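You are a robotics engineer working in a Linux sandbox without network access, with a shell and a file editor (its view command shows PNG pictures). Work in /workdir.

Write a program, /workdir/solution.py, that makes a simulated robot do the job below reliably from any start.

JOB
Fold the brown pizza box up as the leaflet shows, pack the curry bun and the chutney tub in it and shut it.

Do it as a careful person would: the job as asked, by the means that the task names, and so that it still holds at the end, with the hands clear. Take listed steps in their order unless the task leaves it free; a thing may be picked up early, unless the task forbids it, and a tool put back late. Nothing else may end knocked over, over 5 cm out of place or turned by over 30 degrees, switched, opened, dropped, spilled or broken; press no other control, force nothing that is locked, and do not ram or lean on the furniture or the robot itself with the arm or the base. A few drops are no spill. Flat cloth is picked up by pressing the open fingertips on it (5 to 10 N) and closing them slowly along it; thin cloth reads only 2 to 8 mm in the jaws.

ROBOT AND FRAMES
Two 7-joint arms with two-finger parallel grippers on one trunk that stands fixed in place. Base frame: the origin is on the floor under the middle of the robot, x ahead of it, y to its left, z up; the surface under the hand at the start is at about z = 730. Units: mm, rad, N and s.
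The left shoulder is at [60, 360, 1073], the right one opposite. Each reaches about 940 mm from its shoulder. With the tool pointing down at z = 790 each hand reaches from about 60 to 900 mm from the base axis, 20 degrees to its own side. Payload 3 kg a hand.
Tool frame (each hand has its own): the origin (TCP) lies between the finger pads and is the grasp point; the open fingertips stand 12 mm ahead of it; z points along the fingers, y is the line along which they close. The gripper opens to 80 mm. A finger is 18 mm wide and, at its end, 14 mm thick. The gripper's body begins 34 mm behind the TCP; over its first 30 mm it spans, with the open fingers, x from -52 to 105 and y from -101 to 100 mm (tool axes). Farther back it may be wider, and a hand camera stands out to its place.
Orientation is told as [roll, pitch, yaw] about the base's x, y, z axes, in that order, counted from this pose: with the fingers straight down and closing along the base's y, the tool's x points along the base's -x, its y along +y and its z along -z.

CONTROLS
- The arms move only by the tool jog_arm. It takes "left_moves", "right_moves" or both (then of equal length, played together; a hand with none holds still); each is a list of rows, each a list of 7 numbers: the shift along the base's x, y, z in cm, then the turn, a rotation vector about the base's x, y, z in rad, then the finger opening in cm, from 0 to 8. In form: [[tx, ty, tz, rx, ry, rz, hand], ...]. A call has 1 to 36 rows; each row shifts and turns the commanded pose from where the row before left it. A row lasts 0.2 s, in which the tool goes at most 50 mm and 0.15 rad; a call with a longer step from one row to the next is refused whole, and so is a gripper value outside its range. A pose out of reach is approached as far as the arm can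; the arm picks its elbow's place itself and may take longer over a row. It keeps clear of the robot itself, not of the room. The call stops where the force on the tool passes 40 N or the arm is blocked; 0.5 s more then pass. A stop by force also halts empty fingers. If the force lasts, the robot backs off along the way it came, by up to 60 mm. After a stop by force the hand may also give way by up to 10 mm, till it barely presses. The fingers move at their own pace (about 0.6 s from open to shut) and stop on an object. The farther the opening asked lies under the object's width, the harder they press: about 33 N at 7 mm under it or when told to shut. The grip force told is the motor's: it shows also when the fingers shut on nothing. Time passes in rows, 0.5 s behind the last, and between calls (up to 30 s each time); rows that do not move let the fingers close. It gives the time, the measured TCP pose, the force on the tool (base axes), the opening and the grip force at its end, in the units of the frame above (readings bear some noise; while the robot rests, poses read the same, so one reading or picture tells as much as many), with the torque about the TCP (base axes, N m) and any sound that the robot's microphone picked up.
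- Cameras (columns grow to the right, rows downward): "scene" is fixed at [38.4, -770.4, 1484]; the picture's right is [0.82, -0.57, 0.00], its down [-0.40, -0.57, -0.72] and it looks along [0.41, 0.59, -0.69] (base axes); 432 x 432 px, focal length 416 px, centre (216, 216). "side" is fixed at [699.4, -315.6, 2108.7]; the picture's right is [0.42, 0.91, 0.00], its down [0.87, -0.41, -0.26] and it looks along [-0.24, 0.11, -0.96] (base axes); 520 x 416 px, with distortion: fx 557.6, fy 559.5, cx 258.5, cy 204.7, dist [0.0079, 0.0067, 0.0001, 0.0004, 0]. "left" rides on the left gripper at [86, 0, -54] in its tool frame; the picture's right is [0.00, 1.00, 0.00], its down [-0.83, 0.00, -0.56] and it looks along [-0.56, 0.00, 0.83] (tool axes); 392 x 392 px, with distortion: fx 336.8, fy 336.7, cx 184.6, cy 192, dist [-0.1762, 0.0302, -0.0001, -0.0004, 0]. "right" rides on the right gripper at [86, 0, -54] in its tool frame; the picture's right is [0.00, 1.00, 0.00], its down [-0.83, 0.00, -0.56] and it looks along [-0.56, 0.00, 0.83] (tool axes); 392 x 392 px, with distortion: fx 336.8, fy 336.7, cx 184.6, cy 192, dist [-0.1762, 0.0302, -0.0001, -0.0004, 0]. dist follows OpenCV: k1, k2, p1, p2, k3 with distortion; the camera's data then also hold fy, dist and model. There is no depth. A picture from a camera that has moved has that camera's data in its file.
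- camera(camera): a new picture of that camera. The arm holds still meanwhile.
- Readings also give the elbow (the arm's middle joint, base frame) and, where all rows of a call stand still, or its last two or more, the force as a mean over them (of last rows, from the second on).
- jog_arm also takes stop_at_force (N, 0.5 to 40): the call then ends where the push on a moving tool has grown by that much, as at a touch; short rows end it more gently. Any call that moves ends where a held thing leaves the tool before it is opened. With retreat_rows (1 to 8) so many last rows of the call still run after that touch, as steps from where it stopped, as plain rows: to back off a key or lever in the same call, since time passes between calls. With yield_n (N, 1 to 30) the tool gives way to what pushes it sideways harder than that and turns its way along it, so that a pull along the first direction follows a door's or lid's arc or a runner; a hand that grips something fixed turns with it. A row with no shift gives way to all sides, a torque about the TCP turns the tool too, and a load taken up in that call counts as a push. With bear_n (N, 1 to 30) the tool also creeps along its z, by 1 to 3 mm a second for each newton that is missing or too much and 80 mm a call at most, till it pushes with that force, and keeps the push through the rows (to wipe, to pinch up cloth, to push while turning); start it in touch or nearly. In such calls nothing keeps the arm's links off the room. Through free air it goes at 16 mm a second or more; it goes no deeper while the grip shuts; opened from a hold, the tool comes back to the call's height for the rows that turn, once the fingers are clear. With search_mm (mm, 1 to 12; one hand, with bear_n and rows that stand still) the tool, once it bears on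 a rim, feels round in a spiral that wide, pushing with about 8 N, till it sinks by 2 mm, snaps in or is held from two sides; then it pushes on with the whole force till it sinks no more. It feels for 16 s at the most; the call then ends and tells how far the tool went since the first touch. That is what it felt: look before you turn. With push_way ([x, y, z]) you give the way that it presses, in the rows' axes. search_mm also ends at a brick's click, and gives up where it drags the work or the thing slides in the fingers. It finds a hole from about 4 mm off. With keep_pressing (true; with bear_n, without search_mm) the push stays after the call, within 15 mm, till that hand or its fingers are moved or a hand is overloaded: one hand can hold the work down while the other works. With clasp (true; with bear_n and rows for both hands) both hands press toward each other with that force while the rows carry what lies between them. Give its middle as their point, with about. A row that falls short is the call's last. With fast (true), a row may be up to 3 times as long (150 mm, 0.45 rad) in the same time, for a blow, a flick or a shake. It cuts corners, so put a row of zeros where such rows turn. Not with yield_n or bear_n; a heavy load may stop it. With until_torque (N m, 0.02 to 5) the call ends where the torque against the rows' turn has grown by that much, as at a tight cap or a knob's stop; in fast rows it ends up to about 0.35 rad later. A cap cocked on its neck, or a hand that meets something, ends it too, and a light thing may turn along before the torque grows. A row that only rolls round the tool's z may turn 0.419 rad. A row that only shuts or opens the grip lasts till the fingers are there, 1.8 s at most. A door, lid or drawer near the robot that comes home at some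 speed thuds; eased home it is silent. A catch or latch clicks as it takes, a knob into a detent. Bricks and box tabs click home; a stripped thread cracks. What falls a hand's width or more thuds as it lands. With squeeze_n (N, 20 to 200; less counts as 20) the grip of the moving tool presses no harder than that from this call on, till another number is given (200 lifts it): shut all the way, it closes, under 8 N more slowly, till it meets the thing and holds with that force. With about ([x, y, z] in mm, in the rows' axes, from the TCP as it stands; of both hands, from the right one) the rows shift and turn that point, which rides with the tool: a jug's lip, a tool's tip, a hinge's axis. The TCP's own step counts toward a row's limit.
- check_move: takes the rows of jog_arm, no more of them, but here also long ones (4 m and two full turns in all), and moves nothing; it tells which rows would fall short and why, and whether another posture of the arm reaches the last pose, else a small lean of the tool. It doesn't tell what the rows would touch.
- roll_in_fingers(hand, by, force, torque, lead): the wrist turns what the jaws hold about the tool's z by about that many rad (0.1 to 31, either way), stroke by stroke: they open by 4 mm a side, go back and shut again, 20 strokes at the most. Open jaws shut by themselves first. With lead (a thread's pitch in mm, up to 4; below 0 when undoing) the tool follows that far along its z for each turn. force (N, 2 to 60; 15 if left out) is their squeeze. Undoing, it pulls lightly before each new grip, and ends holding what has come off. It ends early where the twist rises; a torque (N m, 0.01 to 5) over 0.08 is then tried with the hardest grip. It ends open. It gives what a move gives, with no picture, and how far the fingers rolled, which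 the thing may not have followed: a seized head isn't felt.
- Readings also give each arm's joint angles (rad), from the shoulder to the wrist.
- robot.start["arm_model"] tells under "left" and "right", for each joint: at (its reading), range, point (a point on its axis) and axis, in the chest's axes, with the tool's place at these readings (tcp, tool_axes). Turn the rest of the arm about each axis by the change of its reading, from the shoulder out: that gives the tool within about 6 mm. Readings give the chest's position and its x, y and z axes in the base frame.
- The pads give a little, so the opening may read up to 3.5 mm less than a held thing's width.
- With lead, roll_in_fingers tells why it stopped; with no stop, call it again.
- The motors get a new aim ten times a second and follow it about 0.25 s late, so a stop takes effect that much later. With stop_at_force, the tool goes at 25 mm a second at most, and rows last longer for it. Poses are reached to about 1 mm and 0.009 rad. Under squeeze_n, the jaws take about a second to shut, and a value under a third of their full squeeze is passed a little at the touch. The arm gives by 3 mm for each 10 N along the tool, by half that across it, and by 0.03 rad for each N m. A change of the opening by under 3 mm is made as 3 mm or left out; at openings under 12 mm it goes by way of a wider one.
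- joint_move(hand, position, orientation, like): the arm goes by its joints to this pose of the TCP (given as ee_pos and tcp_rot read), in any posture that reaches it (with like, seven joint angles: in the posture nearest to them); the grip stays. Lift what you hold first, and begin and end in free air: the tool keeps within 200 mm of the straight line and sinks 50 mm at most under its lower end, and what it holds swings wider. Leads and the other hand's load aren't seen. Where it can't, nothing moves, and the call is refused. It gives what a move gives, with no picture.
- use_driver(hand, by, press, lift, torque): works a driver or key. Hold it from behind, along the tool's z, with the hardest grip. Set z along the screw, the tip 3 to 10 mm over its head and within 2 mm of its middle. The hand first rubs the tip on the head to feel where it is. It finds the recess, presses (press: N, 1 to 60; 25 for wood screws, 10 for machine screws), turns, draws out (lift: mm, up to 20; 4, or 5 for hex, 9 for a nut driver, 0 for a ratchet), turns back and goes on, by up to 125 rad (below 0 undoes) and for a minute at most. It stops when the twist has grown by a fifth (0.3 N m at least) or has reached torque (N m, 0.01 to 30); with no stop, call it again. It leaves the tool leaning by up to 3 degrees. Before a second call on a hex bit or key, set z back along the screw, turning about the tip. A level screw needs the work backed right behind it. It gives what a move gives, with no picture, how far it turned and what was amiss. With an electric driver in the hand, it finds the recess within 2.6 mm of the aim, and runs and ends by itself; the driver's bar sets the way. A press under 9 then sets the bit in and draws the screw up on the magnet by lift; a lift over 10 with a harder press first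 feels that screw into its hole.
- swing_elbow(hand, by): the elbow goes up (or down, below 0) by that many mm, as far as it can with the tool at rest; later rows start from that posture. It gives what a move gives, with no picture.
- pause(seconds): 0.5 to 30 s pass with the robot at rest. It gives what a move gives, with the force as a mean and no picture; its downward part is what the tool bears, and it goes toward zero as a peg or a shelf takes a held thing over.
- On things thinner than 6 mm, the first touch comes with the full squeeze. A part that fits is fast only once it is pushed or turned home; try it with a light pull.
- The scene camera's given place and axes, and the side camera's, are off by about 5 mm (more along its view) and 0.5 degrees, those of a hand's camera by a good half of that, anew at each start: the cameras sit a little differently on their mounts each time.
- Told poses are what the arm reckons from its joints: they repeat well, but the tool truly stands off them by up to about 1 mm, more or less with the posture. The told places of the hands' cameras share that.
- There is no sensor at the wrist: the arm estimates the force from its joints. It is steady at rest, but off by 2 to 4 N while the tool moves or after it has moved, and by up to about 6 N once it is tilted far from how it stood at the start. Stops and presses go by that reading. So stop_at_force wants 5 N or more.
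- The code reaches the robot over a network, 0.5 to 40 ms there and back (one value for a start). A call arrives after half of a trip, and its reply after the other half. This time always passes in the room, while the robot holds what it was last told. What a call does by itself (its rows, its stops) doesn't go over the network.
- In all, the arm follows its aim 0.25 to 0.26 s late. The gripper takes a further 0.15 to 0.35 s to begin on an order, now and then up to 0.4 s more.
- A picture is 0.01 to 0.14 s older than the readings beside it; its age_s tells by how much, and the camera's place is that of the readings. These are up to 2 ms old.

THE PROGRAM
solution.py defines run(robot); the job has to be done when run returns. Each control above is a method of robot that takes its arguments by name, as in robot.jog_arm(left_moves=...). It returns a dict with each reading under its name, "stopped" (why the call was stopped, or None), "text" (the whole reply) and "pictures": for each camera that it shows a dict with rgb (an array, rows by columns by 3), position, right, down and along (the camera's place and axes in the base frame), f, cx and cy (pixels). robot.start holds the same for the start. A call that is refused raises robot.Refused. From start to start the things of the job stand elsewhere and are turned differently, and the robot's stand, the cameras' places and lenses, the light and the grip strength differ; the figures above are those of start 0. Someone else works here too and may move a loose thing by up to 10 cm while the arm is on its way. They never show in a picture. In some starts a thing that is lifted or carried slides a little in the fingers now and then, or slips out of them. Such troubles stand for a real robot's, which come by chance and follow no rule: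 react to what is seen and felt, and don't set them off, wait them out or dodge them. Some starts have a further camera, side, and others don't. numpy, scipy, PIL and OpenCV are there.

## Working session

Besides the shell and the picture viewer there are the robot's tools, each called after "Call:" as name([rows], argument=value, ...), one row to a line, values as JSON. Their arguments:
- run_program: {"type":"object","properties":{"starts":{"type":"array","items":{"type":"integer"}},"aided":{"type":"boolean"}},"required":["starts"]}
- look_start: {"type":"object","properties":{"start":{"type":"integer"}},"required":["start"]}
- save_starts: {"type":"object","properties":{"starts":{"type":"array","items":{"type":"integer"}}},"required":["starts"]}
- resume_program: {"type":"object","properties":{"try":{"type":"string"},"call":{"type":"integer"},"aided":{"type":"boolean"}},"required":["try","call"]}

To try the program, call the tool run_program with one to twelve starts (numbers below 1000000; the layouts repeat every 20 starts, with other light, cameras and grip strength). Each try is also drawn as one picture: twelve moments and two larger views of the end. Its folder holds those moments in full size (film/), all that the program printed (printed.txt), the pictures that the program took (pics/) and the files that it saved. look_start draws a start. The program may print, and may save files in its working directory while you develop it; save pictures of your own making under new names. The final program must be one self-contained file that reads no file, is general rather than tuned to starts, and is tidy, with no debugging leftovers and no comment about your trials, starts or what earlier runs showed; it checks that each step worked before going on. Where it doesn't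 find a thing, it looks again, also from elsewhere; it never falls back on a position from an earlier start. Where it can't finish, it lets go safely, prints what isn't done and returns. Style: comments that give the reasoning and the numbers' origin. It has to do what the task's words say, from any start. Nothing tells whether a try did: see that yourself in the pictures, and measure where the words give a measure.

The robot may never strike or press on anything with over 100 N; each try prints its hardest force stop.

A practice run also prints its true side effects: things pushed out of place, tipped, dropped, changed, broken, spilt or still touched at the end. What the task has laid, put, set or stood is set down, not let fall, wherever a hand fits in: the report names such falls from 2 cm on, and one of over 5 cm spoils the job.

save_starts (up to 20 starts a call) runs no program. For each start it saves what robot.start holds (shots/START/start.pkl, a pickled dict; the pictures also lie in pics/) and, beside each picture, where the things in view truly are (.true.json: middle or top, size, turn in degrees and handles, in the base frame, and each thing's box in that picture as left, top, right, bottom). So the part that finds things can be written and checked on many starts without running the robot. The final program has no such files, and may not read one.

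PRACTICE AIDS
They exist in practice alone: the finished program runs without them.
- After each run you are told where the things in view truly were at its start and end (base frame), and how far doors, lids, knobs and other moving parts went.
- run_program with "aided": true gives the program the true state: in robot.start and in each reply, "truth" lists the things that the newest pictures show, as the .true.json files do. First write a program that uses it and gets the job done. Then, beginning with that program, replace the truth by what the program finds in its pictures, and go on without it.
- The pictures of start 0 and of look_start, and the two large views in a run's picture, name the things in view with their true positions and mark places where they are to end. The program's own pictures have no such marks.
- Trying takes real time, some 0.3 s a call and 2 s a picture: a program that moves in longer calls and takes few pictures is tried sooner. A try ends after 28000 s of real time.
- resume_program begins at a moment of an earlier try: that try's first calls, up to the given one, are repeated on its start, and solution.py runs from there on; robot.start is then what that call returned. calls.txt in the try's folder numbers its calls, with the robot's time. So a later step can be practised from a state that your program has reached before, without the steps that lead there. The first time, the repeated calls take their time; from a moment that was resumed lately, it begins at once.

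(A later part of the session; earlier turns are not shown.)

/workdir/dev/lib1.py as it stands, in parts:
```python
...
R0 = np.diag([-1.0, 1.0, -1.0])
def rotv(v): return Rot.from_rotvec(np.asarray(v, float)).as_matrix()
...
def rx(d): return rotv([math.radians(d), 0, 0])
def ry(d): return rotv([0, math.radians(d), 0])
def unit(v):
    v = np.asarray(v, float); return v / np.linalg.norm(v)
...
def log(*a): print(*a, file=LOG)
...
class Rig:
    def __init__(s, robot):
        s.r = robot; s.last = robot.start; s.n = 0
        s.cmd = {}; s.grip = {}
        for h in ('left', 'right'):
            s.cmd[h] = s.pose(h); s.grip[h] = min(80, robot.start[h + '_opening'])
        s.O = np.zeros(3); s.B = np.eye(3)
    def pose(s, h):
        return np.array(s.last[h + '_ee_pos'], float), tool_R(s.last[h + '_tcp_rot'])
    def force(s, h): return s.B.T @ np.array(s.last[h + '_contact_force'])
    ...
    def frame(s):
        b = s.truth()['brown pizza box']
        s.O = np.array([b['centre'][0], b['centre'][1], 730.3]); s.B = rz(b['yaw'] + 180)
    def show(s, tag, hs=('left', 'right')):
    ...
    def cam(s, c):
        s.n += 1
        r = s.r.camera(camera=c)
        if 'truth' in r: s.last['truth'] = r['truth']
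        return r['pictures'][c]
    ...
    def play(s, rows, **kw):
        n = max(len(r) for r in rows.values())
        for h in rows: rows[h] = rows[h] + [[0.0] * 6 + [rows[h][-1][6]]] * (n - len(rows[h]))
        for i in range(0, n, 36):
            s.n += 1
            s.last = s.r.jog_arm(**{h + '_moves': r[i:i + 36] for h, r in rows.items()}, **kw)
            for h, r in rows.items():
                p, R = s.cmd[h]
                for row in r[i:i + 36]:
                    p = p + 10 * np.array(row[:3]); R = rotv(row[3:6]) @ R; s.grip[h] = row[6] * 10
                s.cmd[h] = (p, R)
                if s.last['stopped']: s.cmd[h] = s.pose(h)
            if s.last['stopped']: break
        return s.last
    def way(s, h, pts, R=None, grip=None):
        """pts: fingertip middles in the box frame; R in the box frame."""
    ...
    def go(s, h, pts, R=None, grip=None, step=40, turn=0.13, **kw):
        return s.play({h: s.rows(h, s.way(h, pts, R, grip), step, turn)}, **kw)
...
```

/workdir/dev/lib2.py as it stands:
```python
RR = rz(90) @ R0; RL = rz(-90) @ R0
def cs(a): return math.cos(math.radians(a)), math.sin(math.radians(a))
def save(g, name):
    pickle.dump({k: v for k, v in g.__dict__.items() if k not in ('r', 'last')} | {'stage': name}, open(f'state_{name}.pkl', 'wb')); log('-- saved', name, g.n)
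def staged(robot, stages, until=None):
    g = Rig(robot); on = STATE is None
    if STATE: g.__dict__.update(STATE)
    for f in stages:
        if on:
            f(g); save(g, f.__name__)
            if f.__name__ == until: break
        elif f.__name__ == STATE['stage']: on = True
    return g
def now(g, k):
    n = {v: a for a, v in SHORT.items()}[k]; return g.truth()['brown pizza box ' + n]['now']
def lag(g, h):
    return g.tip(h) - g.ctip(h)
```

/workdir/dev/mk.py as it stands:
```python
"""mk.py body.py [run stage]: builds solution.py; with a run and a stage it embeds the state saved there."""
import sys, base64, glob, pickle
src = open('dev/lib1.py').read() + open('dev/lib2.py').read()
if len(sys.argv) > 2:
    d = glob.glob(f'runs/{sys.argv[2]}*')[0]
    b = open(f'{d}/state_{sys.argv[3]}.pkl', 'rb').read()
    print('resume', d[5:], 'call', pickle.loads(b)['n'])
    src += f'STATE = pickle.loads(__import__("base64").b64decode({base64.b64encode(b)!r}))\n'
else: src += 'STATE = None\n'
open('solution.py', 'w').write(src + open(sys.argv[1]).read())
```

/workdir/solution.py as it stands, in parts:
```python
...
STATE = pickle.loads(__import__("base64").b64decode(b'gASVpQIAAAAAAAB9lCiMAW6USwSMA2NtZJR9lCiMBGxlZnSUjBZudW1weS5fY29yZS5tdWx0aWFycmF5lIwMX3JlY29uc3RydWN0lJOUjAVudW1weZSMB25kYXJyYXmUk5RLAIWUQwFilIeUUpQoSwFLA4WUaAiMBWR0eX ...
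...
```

Call:
run_program(starts=[4], aided=true)

```text
start 4: the program ran to its end; ended at 114 s after 64 calls; force stops 2, the hardest at 40 N; side effects: bun box is still touched; picture: runs/010_start4/film.png
truly, at the start (base frame, mm): brown pizza box middle [441.0, -192.0, 731.0], turned 177.0 degrees; curry bun middle [603.0, 105.0, 757.0], turned 141.0 degrees; brown pizza box inside top [441.0, -194.0, 733.0], turned 177.0 degrees; chutney tub middle [672.0, 191.0, 756.0], turned 141.0 degrees; serving board middle [628.0, 136.0, 736.0], turned 141.0 degrees; pizza box leaflet middle [787.0, -308.0, 863.0], turned -98.0 degrees; brown pizza box left back ear middle [543.0, -310.0, 731.0], turned to 0.0 degrees (shut 90.0, open 0.0); brown pizza box left lid wing middle [528.0, -421.0, 731.0], turned to 0.0 degrees (shut 90.0, open 0.0); brown pizza box back wall middle [435.0, -305.0, 731.0], turned to -0.0 degrees (shut 90.0, open 0.0); brown pizza box lid middle [430.0, -413.0, 731.0], turned to 0.0 degrees (shut 90.0, open 0.0); brown pizza box left side middle [549.0, -198.0, 731.0], turned to 0.0 degrees (shut 90.0, open 0.0); brown pizza box inner wall middle [449.0, -30.0, 731.0], turned to 0.0 degrees (shut 90.0, open 0.0); brown pizza box left front ear middle [554.0, -82.0, 731.0], turned to -0.0 degrees (shut 90.0, open 0.0); brown pizza box wall top middle [448.0, -54.0, 731.0], turned to -0.0 degrees (shut 90.0, open 0.0); teal t-shirt middle [571.0, 490.0, 752.0], its own corners (two of the hem, then the upper outer ends) [[521.0, 467.0, 733.0], [576.0, 496.0, 732.0], [604.0, 428.0, 731.0], [528.0, 605.0, 731.0]], the middle of its top edge [617.0, 525.0, 732.0], 22% lying open; brown pizza box lid flap middle [424.0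, -517.0, 731.0], turned to 0.0 degrees (shut 90.0, open 0.0)
truly, at the end (base frame, mm): brown pizza box middle [446.0, -197.0, 731.0], turned 177.0 degrees; curry bun middle [603.0, 105.0, 757.0], turned 141.0 degrees; brown pizza box inside top [446.0, -198.0, 733.0], turned 177.0 degrees; chutney tub middle [672.0, 191.0, 756.0], turned 141.0 degrees; brown pizza box back wall middle [439.0, -310.0, 731.0], turned to 0.0 degrees (shut 90.0, open 0.0); brown pizza box wall top middle [453.0, -59.0, 732.0], turned to -0.0 degrees (shut 90.0, open 0.0); brown pizza box inner wall middle [455.0, -34.0, 732.0], turned to -0.0 degrees (shut 90.0, open 0.0); brown pizza box front wall middle [452.0, -83.0, 732.0], turned to 0.0 degrees (shut 90.0, open 0.0); brown pizza box right side middle [338.0, -190.0, 732.0], turned to 0.6 degrees (shut 90.0, open 0.0); brown pizza box left front ear middle [560.0, -87.0, 732.0], turned to 0.7 degrees (shut 90.0, open 0.0); brown pizza box left side middle [554.0, -203.0, 732.0], turned to 0.1 degrees (shut 90.0, open 0.0); brown pizza box right back ear middle [332.0, -303.0, 732.0], turned to 0.7 degrees (shut 90.0, open 0.0); brown pizza box left back ear middle [547.0, -315.0, 732.0], turned to 0.7 degrees (shut 90.0, open 0.0); brown pizza box right front ear middle [344.0, -75.0, 732.0], turned to -0.0 degrees (shut 90.0, open 0.0); brown pizza box lid middle [433.0, -417.0, 731.0], turned to -0.0 degrees (shut 90.0, open 0.0); brown pizza box right lid wing middle [335.0, -415.0, 732.0], turned to 0.0 degrees (shut 90.0, open 0.0)
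truly, parts that move: brown pizza box left back ear turns from 90 (shut) to 0 (open) degrees: 0 at the start, 0 to 0.7 on the way, 0.7 at the end; brown pizza box left lid wing turns from 90 (shut) to 0 (open) degrees: 0 at the start, 0 to 0 on the way, 0 at the end; brown pizza box back wall turns from 90 (shut) to 0 (open) degrees: -0 at the start, -0.1 to 0.1 on the way, 0 at the end; brown pizza box lid turns from 90 (shut) to 0 (open) degrees: 0 at the start, -0.1 to 0.1 on the way, -0 at the end; brown pizza box left side turns from 90 (shut) to 0 (open) degrees: 0 at the start, -0.1 to 0.2 on the way, 0.1 at the end; brown pizza box inner wall turns from 90 (shut) to 0 (open) degrees: 0 at the start, 0 to 0 on the way, -0 at the end; brown pizza box left front ear turns from 90 (shut) to 0 (open) degrees: -0 at the start, -0 to 0.7 on the way, 0.7 at the end; brown pizza box wall top turns from 90 (shut) to 0 (open) degrees: -0 at the start, -0 to -0 on the way, -0 at the end
```

```bash
cd /workdir; ./lg
```

```text
/workdir/runs/010_start4
[None, None, None, None, 'iw', 'wt', 'bw', 'fw', 'Rbe', 'Lbe', 'Lfe', 'Rfe', 'lid', 'Rs', 'Ls', 'Rw']
-- saved begin 4
[5] press: L[  0.5 150.6 200.1] F[-1.1  0.7  0. ] R[ -0.5 -54.3   3. ] F[-0.6 -0.2  1. ] box[0.  0.  0.7] 177/0  STOP stopped in row 15 (right hand): the force on the tool passed its limit
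[7] down: L[97.2 58.4  2.6] F[-1.3  1.1  0.1] R[ -0.6 -54.3   3.1] F[-0.1 -0.   0.7] box[0.  0.  0.7] 177/0 
[8] preload: L[84.5 58.   2.8] F[-0.1  0.2 -0.3] R[ -0.6 -54.3   3.1] F[-0.1  0.1  0.1] box[-3.9 -1.2  0.7] 178/0 
[9] lift: L[75.  58.5 32.2] F[-0.5 -0.  -0.2] R[ -0.6 -54.3   3.1] F[-0.2  0.1 -0.2] box[-3.9 -1.2  0.7] 178/0 
[10] again: L[85.4 58.7  5.4] F[ 0.7  0.5 -0.8] R[ -0.6 -54.3   3.1] F[-0.2 -0.1  0. ] box[-3.9 -1.2  0.7] 178/0 
[11] over: L[31.2 59.  34.2] F[-0.9  0.3 -0.6] R[ -0.7 -54.3   3.1] F[-0.3 -0.1  0. ] box[-3.9 -1.2  0.7] 178/0 
[12] cycles: L[30.  59.2 33.5] F[-0.2 -0.4 -0.8] R[ -0.7 -54.3   3.1] F[-0.2 -0.1  0.1] box[-3.9 -1.2  0.7] 178/0 
[13] rest: L[77.2 59.1 82.9] F[-0.9 -0.3 -1.1] R[ -0.6 -54.3   3.2] F[-0.1 -0.1  0.1] box[-3.9 -1.2  0.7] 178/0 
[15] down: L[-24.6  59.4   3.1] F[0.5 0.8 2.3] R[ -0.7 -54.3   3.1] F[-0.8  0.3  0.4] box[-2.9 -1.2  0.7] 178/0 
[16] preload: L[-12.5  59.    3. ] F[-2.5  0.3  2.4] R[ -0.7 -54.3   3.1] F[-0.4 -0.2  0. ] box[ 2.2 -3.9  0.7] 177/0 
[17] lift: L[-2.3 59.9 32.2] F[-0.5 -0.  -1. ] R[ -0.6 -54.3   3.1] F[-0.4 -0.   0.4] box[ 2.2 -3.9  0.7] 177/0 
[18] again: L[-13.5  60.    4.1] F[-1.4  1.4  0.5] R[ -0.7 -54.3   3.1] F[ 0.4  0.5 -0.3] box[ 3.2 -3.8  0.7] 177/0 
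[19] over: L[41.3 59.6 33.6] F[-1.5 -0.4 -0.7] R[ -0.6 -54.3   3.1] F[ 0.2  0.8 -0.2] box[ 3.2 -3.8  0.7] 177/0 
[20] cycles: L[42.  58.5 33.3] F[-1.5  0.3  0.1] R[ -0.6 -54.3   3.1] F[-0.7  1.  -0.5] box[ 3.2 -3.8  0.7] 177/0 
[21] rest: L[-5.3 58.7 82. ] F[ 0.3  0.1 -0.3] R[ -0.6 -54.4   3.1] F[-0.5  0.8 -0.9] box[ 3.2 -3.8  0.7] 177/0 
-- saved sides 21
[24] left holds: L[73.1 54.8  3.7] F[-3.8  2.2 11.5] R[  -0.1 -129.8   79.9] F[-0.1 -0.4 -1.8] box[ 4.3 -4.8  1.7] 177/0 Lfe=1
[26] by ear: R[ 125.3 -123.5   26. ] F[-0.6  0.1  0.3] box[ 4.3 -4.8  1.7] 177/0 Lfe=1
[27] ear 30: R[  94.7 -128.3   29.6] F[ 1.   0.3 -0.2] box[ 4.3 -4.8  1.7] 177/0 Lfe=1
[28] ear 60: R[  74.1 -119.6   32.6] F[-0.   0.8  1.3] box[ 4.3 -4.8  1.7] 177/0 Lfe=1
[29] ear 90: R[ 61.  -97.8  33.8] F[-1.  -0.7 -0.6] box[ 4.3 -4.8  1.7] 177/0 Lfe=1
[30] ear 105: R[ 59.3 -92.3  34. ] F[-1.1 -0.2  0.1] box[ 4.3 -4.8  1.7] 177/0 Lfe=1
[31] ear 118: R[ 58.2 -84.5  32.9] F[-0.4 -1.1 -0.6] box[ 4.3 -4.8  1.7] 177/0 Lfe=1
[32] ear 125: R[ 58.  -81.1  31.9] F[-0.7  0.2 -1. ] box[ 4.3 -4.8  1.7] 177/0 Lfe=1
[33] ear rest: R[  87.3 -132.2   81.4] F[-0.1  0.2 -0.4] box[ 4.3 -4.8  1.7] 177/0 Lfe=1
[35] by ear: R[-124.8 -123.5   26. ] F[-0.5 -0.9  0. ] box[ 4.3 -4.8  1.7] 177/0 Lfe=1
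[36] ear 30: R[ -94.7 -127.9   30.3] F[-0.8  0.1 -0.1] box[ 4.3 -4.8  1.7] 177/0 Lfe=1
[37] ear 60: R[ -74.3 -119.9   32.9] F[-0.9  0.2 -0.7] box[ 4.3 -4.8  1.7] 177/0 Lfe=1
[38] ear 90: R[-61.4 -98.   34.1] F[-1.  -1.2 -0.3] box[ 4.3 -4.8  1.7] 177/0 Lfe=1
[39] ear 105: R[-59.  -91.8  33.8] F[-0.8 -1.3 -0.6] box[ 4.3 -4.8  1.7] 177/0 Lfe=1
[40] ear 118: R[-57.7 -85.5  33.3] F[-0.1 -0.5  0.7] box[ 4.3 -4.8  1.7] 177/0 Lfe=1
[41] ear 125: R[-58.9 -80.9  32.5] F[-1.2 -0.7 -0.2] box[ 4.3 -4.8  1.7] 177/0 Lfe=1
[42] ear rest: R[ -87.4 -131.6   67.4] F[-0.1 -0.5  0.2] box[ 4.3 -4.8  1.7] 177/0 Lfe=1
-- saved back_ears 42
[45] right holds: L[ 71.7 131.   80. ] F[-0.5 -0.1 -0.4] R[ -0.7 -49.6   2.8] F[ 0.  -0.3  0.2] box[ 4.2 -3.8  0.7] 177/0 Lfe=1 Lbe=1 Rbe=1 STOP stopped in row 6 (right hand): the force on the tool passed its limit 
[47] by ear: L[196.4 125.7  26.4] F[-1.4 -0.3 -0.4] box[ 4.2 -3.8  0.7] 177/0 Lfe=1 Lbe=1 Rbe=1
[48] ear 30: L[167.  129.6  29.9] F[-0.8 -0.1 -0.5] box[ 4.3 -4.8  0.7] 177/0 Lfe=1 Lbe=1 Rbe=1
[49] ear 60: L[145.8 121.2  32.4] F[-0.   0.1 -0.3] box[ 4.3 -4.8  0.7] 177/0 Lfe=1 Lbe=1 Rbe=1
[50] ear 90: L[133.1  99.5  34. ] F[-0.7  0.3  0.1] box[ 4.3 -4.8  0.7] 177/0 Lfe=1 Lbe=1 Rbe=1
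[51] ear 105: L[131.   93.4  33.2] F[-0.8  0.8 -0.9] box[ 4.3 -4.8  0.7] 177/0 Lfe=1 Lbe=1 Rbe=1
[52] ear 118: L[129.2  86.3  32.5] F[-1.   1.  -0.1] box[ 4.3 -4.8  0.7] 177/0 Lfe=1 Lbe=1 Rbe=1
[53] ear 125: L[130.5  82.9  33.1] F[-0.6 -0.6 -0.7] box[ 4.2 -3.8  0.7] 177/0 Lfe=1 Lbe=1 Rbe=1
[54] ear rest: L[159.7 133.7  81.6] F[-0.3 -0.6 -1.2] box[ 4.3 -4.8  0.7] 177/0 Lfe=1 Lbe=1 Rbe=1
[56] by ear: L[  4.5 127.3  28. ] F[-0.7  0.7 -0.2] box[ 4.3 -4.8  0.7] 177/0 Lfe=1 Lbe=1 Rbe=1
[57] ear 30: L[ 34.4 131.7  31.9] F[-0.7 -0.  -1.2] box[ 4.3 -4.8  0.7] 177/0 Lfe=1 Lbe=1 Rbe=1
[58] ear 60: L[ 55.1 123.5  34.4] F[ 0.3 -0.6 -1.4] box[ 4.3 -4.8  0.7] 177/0 Lfe=1 Lbe=1 Rbe=1
[59] ear 90: L[ 67.9 101.8  36. ] F[-1.2  0.7 -1.4] box[ 5.3 -4.7  0.7] 177/0 Lfe=1 Lbe=1 Rbe=1
[60] ear 105: L[69.8 94.9 35.3] F[-1.8 -0.5 -1. ] box[ 5.3 -4.7  0.7] 177/0 Lfe=1 Lbe=1 Rbe=1
[61] ear 118: L[71.5 89.1 35.4] F[-1.2 -0.4 -0.4] box[ 5.3 -4.7  0.7] 177/0 Lfe=1 Lbe=1 Rbe=1
[62] ear 125: L[70.4 84.4 34.4] F[-0.7 -0.1  0.4] box[ 5.3 -4.7  0.7] 177/0 Lfe=1 Lbe=1 Rbe=1
[63] ear rest: L[ 42.1 135.5  83.8] F[ 0.5  0.3 -1.3] box[ 5.3 -4.7  0.7] 177/0 Lfe=1 Lbe=1 Rbe=1
-- saved front_ears 64
```

```bash
cd /workdir; cat > dev/b0.py <<'E'
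def run(robot):
    g = Rig(robot); g.__dict__.update(STATE)
    g.go('right', [(0,-55,8)], RR)
    g.go('left', [(0,90,60)], RL, grip=80)
    log(g.last['left_joint angles'], g.last['right_joint angles'], g.last['left_elbow'], g.last['right_elbow'])
    def chk(tag, pts, R):
        rows = g.rows('left', g.way('left', pts, R), 25, 0.13)
        r = robot.check_move(left_moves=rows); log(tag, len(rows), r['text'][:260])
    for v in (58, 70, 85):
        chk(f'near v={v}', [(-100,v,60),(-100,v,3)], ry(-3) @ RL)
    chk('near straight', [(-100,58,60),(-100,58,3)], RL)
    for u in (-100,-50,0,50,100):
        chk(f'u={u} toward', [(u,120,3),(u,0,3)], RL)
    chk('tilt', [(-100,120,3),(-100,0,3)], rx(-15) @ RL)
    r = g.go('left', [(-100,58,80)], ry(-3) @ RL); g.show('real'); log(r['text'][-700:])
    g.cam('scene'); g.cam('side')
E
python3 dev/mk.py dev/b0.py 010 begin
```

```text
resume 010_start4 call 4
```

Call:
resume_program(try="010_start4", call=4, aided=true)

```text
start 4: the program ran to its end; ended at 10 s after 15 calls; force stops 0; side effects: none; picture: runs/011_start4/film.png
truly, at the start (base frame, mm): brown pizza box middle [441.0, -192.0, 731.0], turned 177.0 degrees; curry bun middle [603.0, 105.0, 757.0], turned 141.0 degrees; brown pizza box inside top [441.0, -194.0, 733.0], turned 177.0 degrees; chutney tub middle [672.0, 191.0, 756.0], turned 141.0 degrees; serving board middle [628.0, 136.0, 736.0], turned 141.0 degrees; pizza box leaflet middle [787.0, -308.0, 863.0], turned -98.0 degrees; brown pizza box left back ear middle [543.0, -310.0, 731.0], turned to 0.0 degrees (shut 90.0, open 0.0); brown pizza box left lid wing middle [528.0, -421.0, 731.0], turned to 0.0 degrees (shut 90.0, open 0.0); brown pizza box back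 wall middle [435.0, -305.0, 731.0], turned to -0.0 degrees (shut 90.0, open 0.0); brown pizza box lid middle [430.0, -413.0, 731.0], turned to 0.0 degrees (shut 90.0, open 0.0); brown pizza box left side middle [549.0, -198.0, 731.0], turned to 0.0 degrees (shut 90.0, open 0.0); brown pizza box inner wall middle [449.0, -30.0, 731.0], turned to 0.0 degrees (shut 90.0, open 0.0); brown pizza box left front ear middle [554.0, -82.0, 731.0], turned to -0.0 degrees (shut 90.0, open 0.0); brown pizza box wall top middle [448.0, -54.0, 731.0], turned to -0.0 degrees (shut 90.0, open 0.0); teal t-shirt middle [571.0, 490.0, 752.0], its own corners (two of the hem, then the upper outer ends) [[521.0, 467.0, 733.0], [576.0, 496.0, 732.0], [604.0, 428.0, 731.0], [528.0, 605.0, 731.0]], the middle of its top edge [617.0, 525.0, 732.0], 22% lying open; brown pizza box lid flap middle [424.0, -517.0, 731.0], turned to 0.0 degrees (shut 90.0, open 0.0)
truly, at the end (base frame, mm): brown pizza box middle [441.0, -192.0, 731.0], turned 177.0 degrees; curry bun middle [603.0, 105.0, 757.0], turned 141.0 degrees; brown pizza box inside top [441.0, -194.0, 733.0], turned 177.0 degrees; chutney tub middle [672.0, 191.0, 756.0], turned 141.0 degrees; brown pizza box back wall middle [435.0, -305.0, 731.0], turned to -0.0 degrees (shut 90.0, open 0.0); brown pizza box right front ear middle [339.0, -72.0, 731.0], turned to -0.0 degrees (shut 90.0, open 0.0); brown pizza box right side middle [333.0, -187.0, 731.0], turned to -0.0 degrees (shut 90.0, open 0.0); brown pizza box left side middle [549.0, -198.0, 731.0], turned to 0.0 degrees (shut 90.0, open 0.0); brown pizza box right back ear middle [327.0, -299.0, 731.0], turned to 0.0 degrees (shut 90.0, open 0.0); brown pizza box left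 back ear middle [543.0, -310.0, 731.0], turned to 0.0 degrees (shut 90.0, open 0.0); brown pizza box inner wall middle [449.0, -30.0, 731.0], turned to 0.0 degrees (shut 90.0, open 0.0); brown pizza box lid middle [430.0, -413.0, 731.0], turned to 0.0 degrees (shut 90.0, open 0.0); brown pizza box right lid wing middle [331.0, -411.0, 731.0], turned to 0.0 degrees (shut 90.0, open 0.0); brown pizza box left lid wing middle [528.0, -421.0, 731.0], turned to 0.0 degrees (shut 90.0, open 0.0); brown pizza box lid flap middle [424.0, -517.0, 731.0], turned to 0.0 degrees (shut 90.0, open 0.0); serving board middle [628.0, 136.0, 736.0], turned 141.0 degrees
truly, parts that move: brown pizza box left back ear turns from 90 (shut) to 0 (open) degrees: 0 at the start, 0 to 0 on the way, 0 at the end; brown pizza box left lid wing turns from 90 (shut) to 0 (open) degrees: 0 at the start, 0 to 0 on the way, 0 at the end; brown pizza box back wall turns from 90 (shut) to 0 (open) degrees: -0 at the start, -0 to -0 on the way, -0 at the end; brown pizza box lid turns from 90 (shut) to 0 (open) degrees: 0 at the start, 0 to 0 on the way, 0 at the end; brown pizza box left side turns from 90 (shut) to 0 (open) degrees: 0 at the start, 0 to 0 on the way, 0 at the end; brown pizza box inner wall turns from 90 (shut) to 0 (open) degrees: 0 at the start, 0 to 0 on the way, 0 at the end; brown pizza box left front ear turns from 90 (shut) to 0 (open) degrees: -0 at the start, -0 to -0 on the way, -0 at the end; brown pizza box wall top turns from 90 (shut) to 0 (open) degrees: -0 at the start, -0 to -0 on the way, -0 at the end
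```

```bash
cd /workdir; ./lg; d=$(ls -d runs/* | tail -1); ls $d/pics | tail -4; cat $d/calls.txt | tail -16
```

```text
/workdir/runs/011_start4
[0.571, 0.607, 0.3, 1.995, -0.312, 0.59, -0.539] [0.276, 0.387, 0.009, 2.681, -0.026, 0.072, -1.21] [253.0, 207.1, 1288.0] [247.9, -306.2, 1334.0]
near v=58 8 left hand would fall short: row 3, 4, 5 (row 3: the arm would meet the other arm; short by 12.0 mm and 0.0 rad; no clear posture reaches the last pose from here; it does with the tool turned by [-0.192, -0.175, -0.017] rad about the base axes)
near v=70 8 left hand would fall short: row 4, 5 (row 4: the arm would meet the other arm; short by 21.0 mm and 0.017 rad; no clear posture reaches the last pose from here; it does with the tool turned by [-0.017, -0.262, 0.0] rad about the base axes)
near v=85 8 left hand would fall short: row 4, 5 (row 4: the arm would meet the other arm; short by 6.0 mm and 0.0 rad; no clear posture reaches the last pose from here; it does with the tool turned by [0.017, 0.262, 0.0] rad about the base axes)
near straight 8 left hand would fall short: row 3, 4, 5 (row 3: the arm would meet the other arm; short by 8.0 mm and 0.0 rad; no clear posture reaches the last pose from here; it does with the tool turned by [-0.192, -0.175, 0.0] rad about the base axes)
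u=-100 toward 10 left hand would fall short: row 7, 8, 9, 10 (row 7: the arm would meet the other arm; short by 17.0 mm and 0.0 rad; no clear posture reaches the last pose from here; it does with the tool turned by [-0.384, -0.349, 0.0] rad about the base axes)
u=-50 toward 9 left hand would fall short: row 7, 8, 9 (row 7: the arm would meet the other arm; short by 24.0 mm and 0.0 rad; no clear posture reaches the last pose from here; it does with the tool turned by [-0.524, 0.035, 0.0] rad about the base axes)
u=0 toward 8 left hand would fall short: row 6, 7, 8 (row 6: the arm would meet the other arm; short by 12.0 mm and 0.0 rad; no clear posture reaches the last pose from here; it does with the tool turned by [-0.262, 0.017, 0.0] rad about the base axes)
u=50 toward 9 left hand would fall short: row 8, 9 (row 8: the arm would meet the other arm; short by 12.0 mm and 0.0 rad; no clear posture reaches the last pose from here; it does with the tool turned by [-0.384, -0.349, 0.0] rad about the base axes)
u=100 toward 10 every row is in reach
tilt 10 left hand would fall short: row 9, 10 (row 9: the arm would meet the other arm; short by 11.0 mm and 0.0 rad; no clear posture reaches the last pose from here; it does with the tool turned by [-0.192, -0.175, 0.052] rad about the base axes)
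[7] real: L[-50.   74.2  70.2] F[-1.4 -0.1  0. ] R[ -0.8 -54.9   8. ] F[ 0.2 -0.5  0.1] box[0.  0.  0.7] 177/0 
nt angles: [0.648, 0.534, 0.3, 2.098, -0.346, 0.536, -0.422]
left_elbow: [228.0, 203.0, 1305.0]
left hand out of reach, approached as far as the arm can: row 2 (row 2: the arm would meet the other arm; short by 18.0 mm and 0.017 rad)
right_ee_pos: [437.3, -246.8, 750.3]
right_tcp_rot: [0.0, -0.002, 1.52]
right_contact_force: [0.2, -0.5, 0.1]
right_wrist_torque: [-0.18, 0.0, -0.01]
right_opening: 79.9
right_grip_force: 0.0
right_joint angles: [0.276, 0.387, 0.009, 2.681, -0.026, 0.072, -1.21]
right_elbow: [247.9, -306.2, 1334.0]
left joints allow a turn about the tool's z of: [0.0, 0.0]
chest position: [-0.2, -0.0, 1073.0]
chest axes: [[1.0, 0.0, 0.0001], [0.0, 1.0, 0.0], [-0.0001, 0.0, 1.0]]
019_scene.json
019_scene.png
020_side.json
020_side.png
4 6.3 s camera
5 7.9 s jog_arm
6 9.2 s jog_arm
7 9.3 s check_move
8 9.3 s check_move
9 9.3 s check_move
10 9.3 s check_move
11 9.3 s check_move
12 9.4 s check_move
13 9.4 s check_move
14 9.4 s check_move
15 9.4 s check_move
16 9.4 s check_move
17 10.4 s jog_arm
18 10.4 s camera
19 10.4 s camera
```

```bash
cd /workdir; cat > pv <<'E'
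#!/usr/bin/env python3
"""pv [run] n [size]: the last n pictures of a run side by side in tmp/a.png"""
import sys,glob
from PIL import Image
a=sys.argv[1:]
d=sorted(glob.glob('/workdir/runs/*'))[-1]
if len(a[0])==3: d=glob.glob(f'/workdir/runs/{a[0]}*')[0]; a=a[1:]
n=int(a[0]); s=int(a[1]) if len(a)>1 else 560
fs=sorted(glob.glob(d+'/pics/*.png'))[-n:]
c=min(n,max(1,1700//s)); W=Image.new('RGB',(s*c,s*((n+c-1)//c)))
for i,f in enumerate(fs):
    im=Image.open(f); k=s/max(im.size)
    W.paste(im.resize((int(im.size[0]*k),int(im.size[1]*k)),Image.LANCZOS),((i%c)*s,(i//c)*s))
W.save('/workdir/tmp/a.png'); print([f.split('/')[-1] for f in fs])
E
chmod +x pv; ./pv 2 700
```

```text
['019_scene.png', '020_side.png']
```

View /workdir/tmp/a.png

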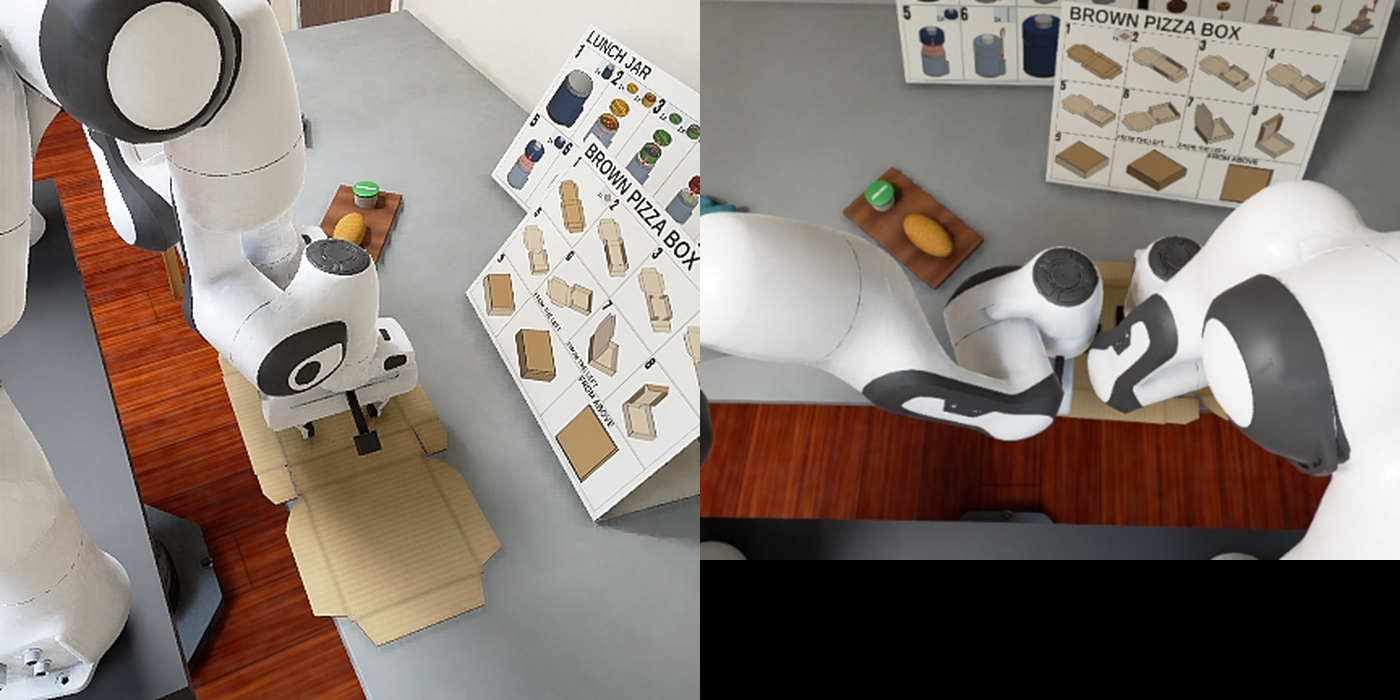

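```bash
cd /workdir; cat >> dev/lib2.py <<'E'
class Arm:
    def __init__(s, start, h):
        m = start['arm_model'][h]; s.h = h; s.sg = 1 if h == 'left' else -1
        s.at = np.array(m['at']); s.rng = np.array(m['range']); s.pt = np.array(m['point']) + [0, 0, 1073.]
        s.ax = np.array([unit(a) for a in m['axis']]); s.tcp = np.array(m['tcp']) + [0, 0, 1073.]; s.R = np.array(m['tool_axes']).T
    def fk(s, q):
        R = np.eye(3); t = np.zeros(3); P = []; A = []
        for i in range(7):
            P.append(R @ s.pt[i] + t); A.append(R @ s.ax[i])
            Ri = rotv(s.ax[i] * (q[i] - s.at[i])); t = t + R @ (s.pt[i] - Ri @ s.pt[i]); R = R @ Ri
        return R @ s.tcp + t, R @ s.R, np.array(P), np.array(A)
    def swivel(s, q):
        P = s.fk(q)[2]; n = unit(P[5] - P[0]); up = unit(np.array([0, 0, 1.]) - n * n[2]); out = np.cross(up, n) * s.sg
        e = P[3] - P[0]; return math.degrees(math.atan2(e @ out, e @ up))
    def ik(s, p, R, sw, q0):
        from scipy.optimize import least_squares
        def res(q):
            pp, RR_, _, _ = s.fk(q)
            return np.r_[pp - p, 300 * Rot.from_matrix(RR_ @ R.T).as_rotvec(), 2 * (s.swivel(q) - sw)]
        r = least_squares(res, np.clip(q0, s.rng[:, 0] + .06, s.rng[:, 1] - .06), bounds=(s.rng[:, 0] + .05, s.rng[:, 1] - .05))
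        return r.x, np.abs(r.fun).max()
def rpy(R): return [float(v) for v in Rot.from_matrix(R @ R0.T).as_euler('xyz')]
def posture(g, h, q, R, sw):
    (p, Rw, _), = g.way(h, [q], R)
    like, err = g.arm[h].ik(p, Rw, sw, np.array(g.last[h + '_joint angles']))
    g.n += 1; g.last = g.r.joint_move(hand=h, position=[float(v) for v in p], orientation=rpy(Rw), like=[float(v) for v in like])
    g.cmd[h] = (p, Rw)
    log('posture', h, np.round(like, 2).tolist(), 'err %.1f' % err, g.last[h + '_joint angles'], g.last['stopped'])
def sw(g): return ' '.join('%s sw %.0f %s' % (h, g.arm[h].swivel(g.last[h + '_joint angles']), g.last[h + '_joint angles']) for h in g.arm)
E
python3 - <<'E'
import re
s=open('/workdir/dev/lib1.py').read()
s=s.replace("        s.O = np.zeros(3); s.B = np.eye(3)\n","        s.O = np.zeros(3); s.B = np.eye(3)\n        if 'arm_model' in robot.start: s.arm = {h: Arm(robot.start, h) for h in ('left', 'right')}\n")
s=s.replace("""                if s.last['stopped']: s.cmd[h] = s.pose(h)
            if s.last['stopped']: break""","""                short = [k for k in s.last if k.startswith(h) and 'out of reach' in k]
                if short: log('!! short', h, s.last[short[0]][:150])
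                if s.last['stopped'] or short: s.cmd[h] = s.pose(h)
            if s.last['stopped']:
                for h in s.cmd: s.cmd[h] = s.pose(h)
                if 'stop_at_force' not in kw: log('!! stop', s.last['stopped'][:90])
                break""")
open('/workdir/dev/lib1.py','w').write(s)
s=open('/workdir/dev/lib2.py').read()
s=s.replace("""    pickle.dump({k: v for k, v in g.__dict__.items() if k not in ('r', 'last')} | {'stage': name}""","""    pickle.dump({k: v for k, v in g.__dict__.items() if k not in ('r', 'last', 'arm')} | {'stage': name}""")
s=s.replace("    if STATE: g.__dict__.update(STATE)\n","    if STATE: g.__dict__.update(STATE); g.arm = {h: Arm(g.model, h) for h in ('left', 'right')}\n    else: g.model = {'arm_model': robot.start['arm_model']}\n")
open('/workdir/dev/lib2.py','w').write(s)
E
cat > dev/b0.py <<'E'
def run(robot):
    g = Rig(robot); g.frame(); log(sw(g))
    posture(g, 'right', (0,-120,150), RR, 55); log(sw(g), lag(g,'right'))
    posture(g, 'left', (0,150,150), RL, 35); log(sw(g), lag(g,'left'))
    g.go('right', [(0,-55,8)], RR); log(sw(g))
    g.go('left', [(0,90,60)], RL, grip=80); log(sw(g))
    def chk(tag, pts, R):
        rows = g.rows('left', g.way('left', pts, R), 10, 0.13)
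        r = robot.check_move(left_moves=rows); log(tag, len(rows), r['text'][:160])
    for u in (-100,-50,0,50,100):
        chk(f'u={u} toward', [(u,90,3),(u,10,3)], RL)
    for i in range(3):
        g.go('left', [(-100,58,40),(100,58,40)], RL); log(sw(g))
    g.go('left', [(-50,58,20)], RL)
    g.cam('side')
    g.go('left', [(0,150,100)], RL)
    for q in ((100,-100,30),(-100,-100,30),(0,-340,30),(0,-100,200),(0,-55,10)):
        g.go('right', [q], RR); log(q, sw(g))
    g.go('right', [(0,-155,100)], R0); log(sw(g))
    g.go('right', [(0,-155,100)], RL); log(sw(g))
    g.go('right', [(0,-155,100)], R0); g.go('right', [(0,-155,100)], RR); log(sw(g))
E
python3 dev/mk.py dev/b0.py
```

```text
(no output)
```

Call:
run_program(starts=[4], aided=true)

```text
start 4: the program ran to its end; ended at 40 s after 24 calls; force stops 0; side effects: none; picture: runs/012_start4/film.png
truly, at the start (base frame, mm): brown pizza box middle [441.0, -192.0, 731.0], turned 177.0 degrees; curry bun middle [603.0, 105.0, 757.0], turned 141.0 degrees; brown pizza box inside top [441.0, -194.0, 733.0], turned 177.0 degrees; chutney tub middle [672.0, 191.0, 756.0], turned 141.0 degrees; serving board middle [628.0, 136.0, 736.0], turned 141.0 degrees; pizza box leaflet middle [787.0, -308.0, 863.0], turned -98.0 degrees; brown pizza box left back ear middle [543.0, -310.0, 731.0], turned to 0.0 degrees (shut 90.0, open 0.0); brown pizza box left lid wing middle [528.0, -421.0, 731.0], turned to 0.0 degrees (shut 90.0, open 0.0); brown pizza box back wall middle [435.0, -305.0, 731.0], turned to -0.0 degrees (shut 90.0, open 0.0); brown pizza box lid middle [430.0, -413.0, 731.0], turned to 0.0 degrees (shut 90.0, open 0.0); brown pizza box left side middle [549.0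, -198.0, 731.0], turned to 0.0 degrees (shut 90.0, open 0.0); brown pizza box inner wall middle [449.0, -30.0, 731.0], turned to 0.0 degrees (shut 90.0, open 0.0); brown pizza box left front ear middle [554.0, -82.0, 731.0], turned to -0.0 degrees (shut 90.0, open 0.0); brown pizza box wall top middle [448.0, -54.0, 731.0], turned to -0.0 degrees (shut 90.0, open 0.0); teal t-shirt middle [571.0, 490.0, 752.0], its own corners (two of the hem, then the upper outer ends) [[521.0, 467.0, 733.0], [576.0, 496.0, 732.0], [604.0, 428.0, 731.0], [528.0, 605.0, 731.0]], the middle of its top edge [617.0, 525.0, 732.0], 22% lying open; brown pizza box lid flap middle [424.0, -517.0, 731.0], turned to 0.0 degrees (shut 90.0, open 0.0)
truly, at the end (base frame, mm): brown pizza box middle [441.0, -192.0, 731.0], turned 177.0 degrees; curry bun middle [603.0, 105.0, 757.0], turned 141.0 degrees; brown pizza box inside top [441.0, -194.0, 733.0], turned 177.0 degrees; chutney tub middle [672.0, 191.0, 756.0], turned 141.0 degrees; brown pizza box inner wall middle [449.0, -30.0, 731.0], turned to 0.0 degrees (shut 90.0, open 0.0); brown pizza box wall top middle [448.0, -54.0, 731.0], turned to -0.0 degrees (shut 90.0, open 0.0); brown pizza box front wall middle [446.0, -79.0, 731.0], turned to -0.0 degrees (shut 90.0, open 0.0); brown pizza box back wall middle [435.0, -305.0, 731.0], turned to -0.0 degrees (shut 90.0, open 0.0); brown pizza box lid middle [430.0, -413.0, 731.0], turned to 0.0 degrees (shut 90.0, open 0.0); brown pizza box left front ear middle [554.0, -82.0, 731.0], turned to -0.0 degrees (shut 90.0, open 0.0); brown pizza box left back ear middle [543.0, -310.0, 731.0], turned to 0.0 degrees (shut 90.0, open 0.0); brown pizza box right front ear middle [339.0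, -72.0, 731.0], turned to -0.0 degrees (shut 90.0, open 0.0); brown pizza box right back ear middle [327.0, -299.0, 731.0], turned to 0.0 degrees (shut 90.0, open 0.0); brown pizza box left lid wing middle [528.0, -421.0, 731.0], turned to 0.0 degrees (shut 90.0, open 0.0); brown pizza box right lid wing middle [331.0, -411.0, 731.0], turned to 0.0 degrees (shut 90.0, open 0.0); brown pizza box lid flap middle [424.0, -517.0, 731.0], turned to 0.0 degrees (shut 90.0, open 0.0)
truly, parts that move: brown pizza box left back ear turns from 90 (shut) to 0 (open) degrees: 0 at the start, 0 to 0 on the way, 0 at the end; brown pizza box left lid wing turns from 90 (shut) to 0 (open) degrees: 0 at the start, 0 to 0 on the way, 0 at the end; brown pizza box back wall turns from 90 (shut) to 0 (open) degrees: -0 at the start, -0 to -0 on the way, -0 at the end; brown pizza box lid turns from 90 (shut) to 0 (open) degrees: 0 at the start, 0 to 0 on the way, 0 at the end; brown pizza box left side turns from 90 (shut) to 0 (open) degrees: 0 at the start, 0 to 0 on the way, 0 at the end; brown pizza box inner wall turns from 90 (shut) to 0 (open) degrees: 0 at the start, 0 to 0 on the way, 0 at the end; brown pizza box left front ear turns from 90 (shut) to 0 (open) degrees: -0 at the start, -0 to -0 on the way, -0 at the end; brown pizza box wall top turns from 90 (shut) to 0 (open) degrees: -0 at the start, -0 to -0 on the way, -0 at the end
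```

```bash
cd /workdir; ./lg; ./pv 1 600
```

```text
/workdir/runs/012_start4
left sw 0 [0.222, 0.068, 0.099, 2.18, -0.009, 0.895, 0.326] right sw -0 [0.0, -0.099, 0.005, 2.206, 0.003, 1.035, 0.005]
posture right [1.47, -0.96, -1.49, 2.69, -1.2, 1.06, -0.57] err 0.0 [1.463, -0.897, -1.482, 2.691, -1.166, 1.012, -0.59] None
left sw 0 [0.222, 0.068, 0.099, 2.18, -0.009, 0.895, 0.326] right sw 51 [1.463, -0.897, -1.482, 2.691, -1.166, 1.012, -0.59] [ 0.2 -0.2 -0.2]
posture left [-0.3, 0.68, 1.15, 2.13, -0.83, 0.89, -0.27] err 0.0 [-0.283, 0.648, 1.126, 2.135, -0.794, 0.867, -0.295] None
left sw 33 [-0.283, 0.648, 1.126, 2.135, -0.794, 0.867, -0.295] right sw 51 [1.461, -0.897, -1.482, 2.691, -1.166, 1.012, -0.59] [ 0.1 -0.6  0.6]
left sw 33 [-0.284, 0.648, 1.124, 2.135, -0.792, 0.867, -0.295] right sw 50 [2.051, -0.974, -2.056, 2.531, -1.56, 0.826, -0.23]
left sw 37 [0.023, 0.876, 0.892, 1.939, -0.951, 0.824, -0.164] right sw 50 [2.047, -0.974, -2.056, 2.532, -1.562, 0.824, -0.229]
u=-100 toward 20 every row is in reach
u=-50 toward 17 left hand would fall short: row 16, 17 (row 16: the arm would meet the other arm; short by 4.0 mm and 0.0 rad; no clear posture reaches the last pose from here;
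u=0 toward 14 left hand would fall short: row 12, 13, 14 (row 12: the arm would meet the other arm; short by 8.0 mm and 0.0 rad; no clear posture reaches the last pose from h
u=50 toward 16 left hand would fall short: row 15, 16 (row 15: the arm would meet the other arm; short by 5.0 mm and 0.0 rad; no clear posture reaches the last pose from here;
u=100 toward 20 every row is in reach
left sw 41 [0.157, 1.091, 0.824, 1.513, -0.913, 0.96, -0.36] right sw 50 [2.047, -0.974, -2.056, 2.532, -1.564, 0.824, -0.229]
left sw 41 [0.157, 1.091, 0.824, 1.515, -0.913, 0.958, -0.36] right sw 50 [2.049, -0.974, -2.056, 2.532, -1.564, 0.824, -0.229]
left sw 41 [0.157, 1.091, 0.826, 1.515, -0.915, 0.96, -0.36] right sw 50 [2.049, -0.976, -2.056, 2.532, -1.564, 0.824, -0.23]
(100, -100, 30) left sw 34 [-0.188, 0.723, 0.997, 2.122, -0.888, 0.796, -0.241] right sw 51 [2.026, -1.014, -2.021, 2.307, -1.381, 0.892, -0.524]
(-100, -100, 30) left sw 34 [-0.19, 0.723, 0.997, 2.124, -0.888, 0.796, -0.241] right sw 26 [1.96, -0.511, -2.115, 2.852, -1.557, 0.433, -0.182]
(0, -340, 30) left sw 34 [-0.19, 0.723, 0.997, 2.124, -0.888, 0.796, -0.241] right sw 27 [1.576, -0.595, -2.246, 2.564, -1.213, 0.485, -1.112]
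(0, -100, 200) left sw 34 [-0.19, 0.723, 0.997, 2.124, -0.887, 0.796, -0.241] right sw 28 [1.208, -0.546, -1.101, 2.71, -0.682, 0.827, -0.845]
(0, -55, 10) left sw 34 [-0.19, 0.721, 0.997, 2.124, -0.888, 0.794, -0.241] right sw 24 [2.44, -0.593, -2.391, 2.552, -1.258, 0.414, -0.333]
left sw 34 [-0.19, 0.723, 0.997, 2.124, -0.887, 0.796, -0.241] right sw 7 [1.738, -0.119, -1.789, 2.798, -0.36, 0.335, 0.34]
left sw 34 [-0.188, 0.723, 0.997, 2.124, -0.887, 0.796, -0.241] right sw 3 [1.962, -0.049, -1.96, 2.805, -0.15, 0.321, 1.765]
left sw 34 [-0.188, 0.721, 0.997, 2.124, -0.887, 0.794, -0.241] right sw 23 [1.583, -0.398, -1.737, 2.74, -0.906, 0.508, -0.846]
['016_side.png']
```

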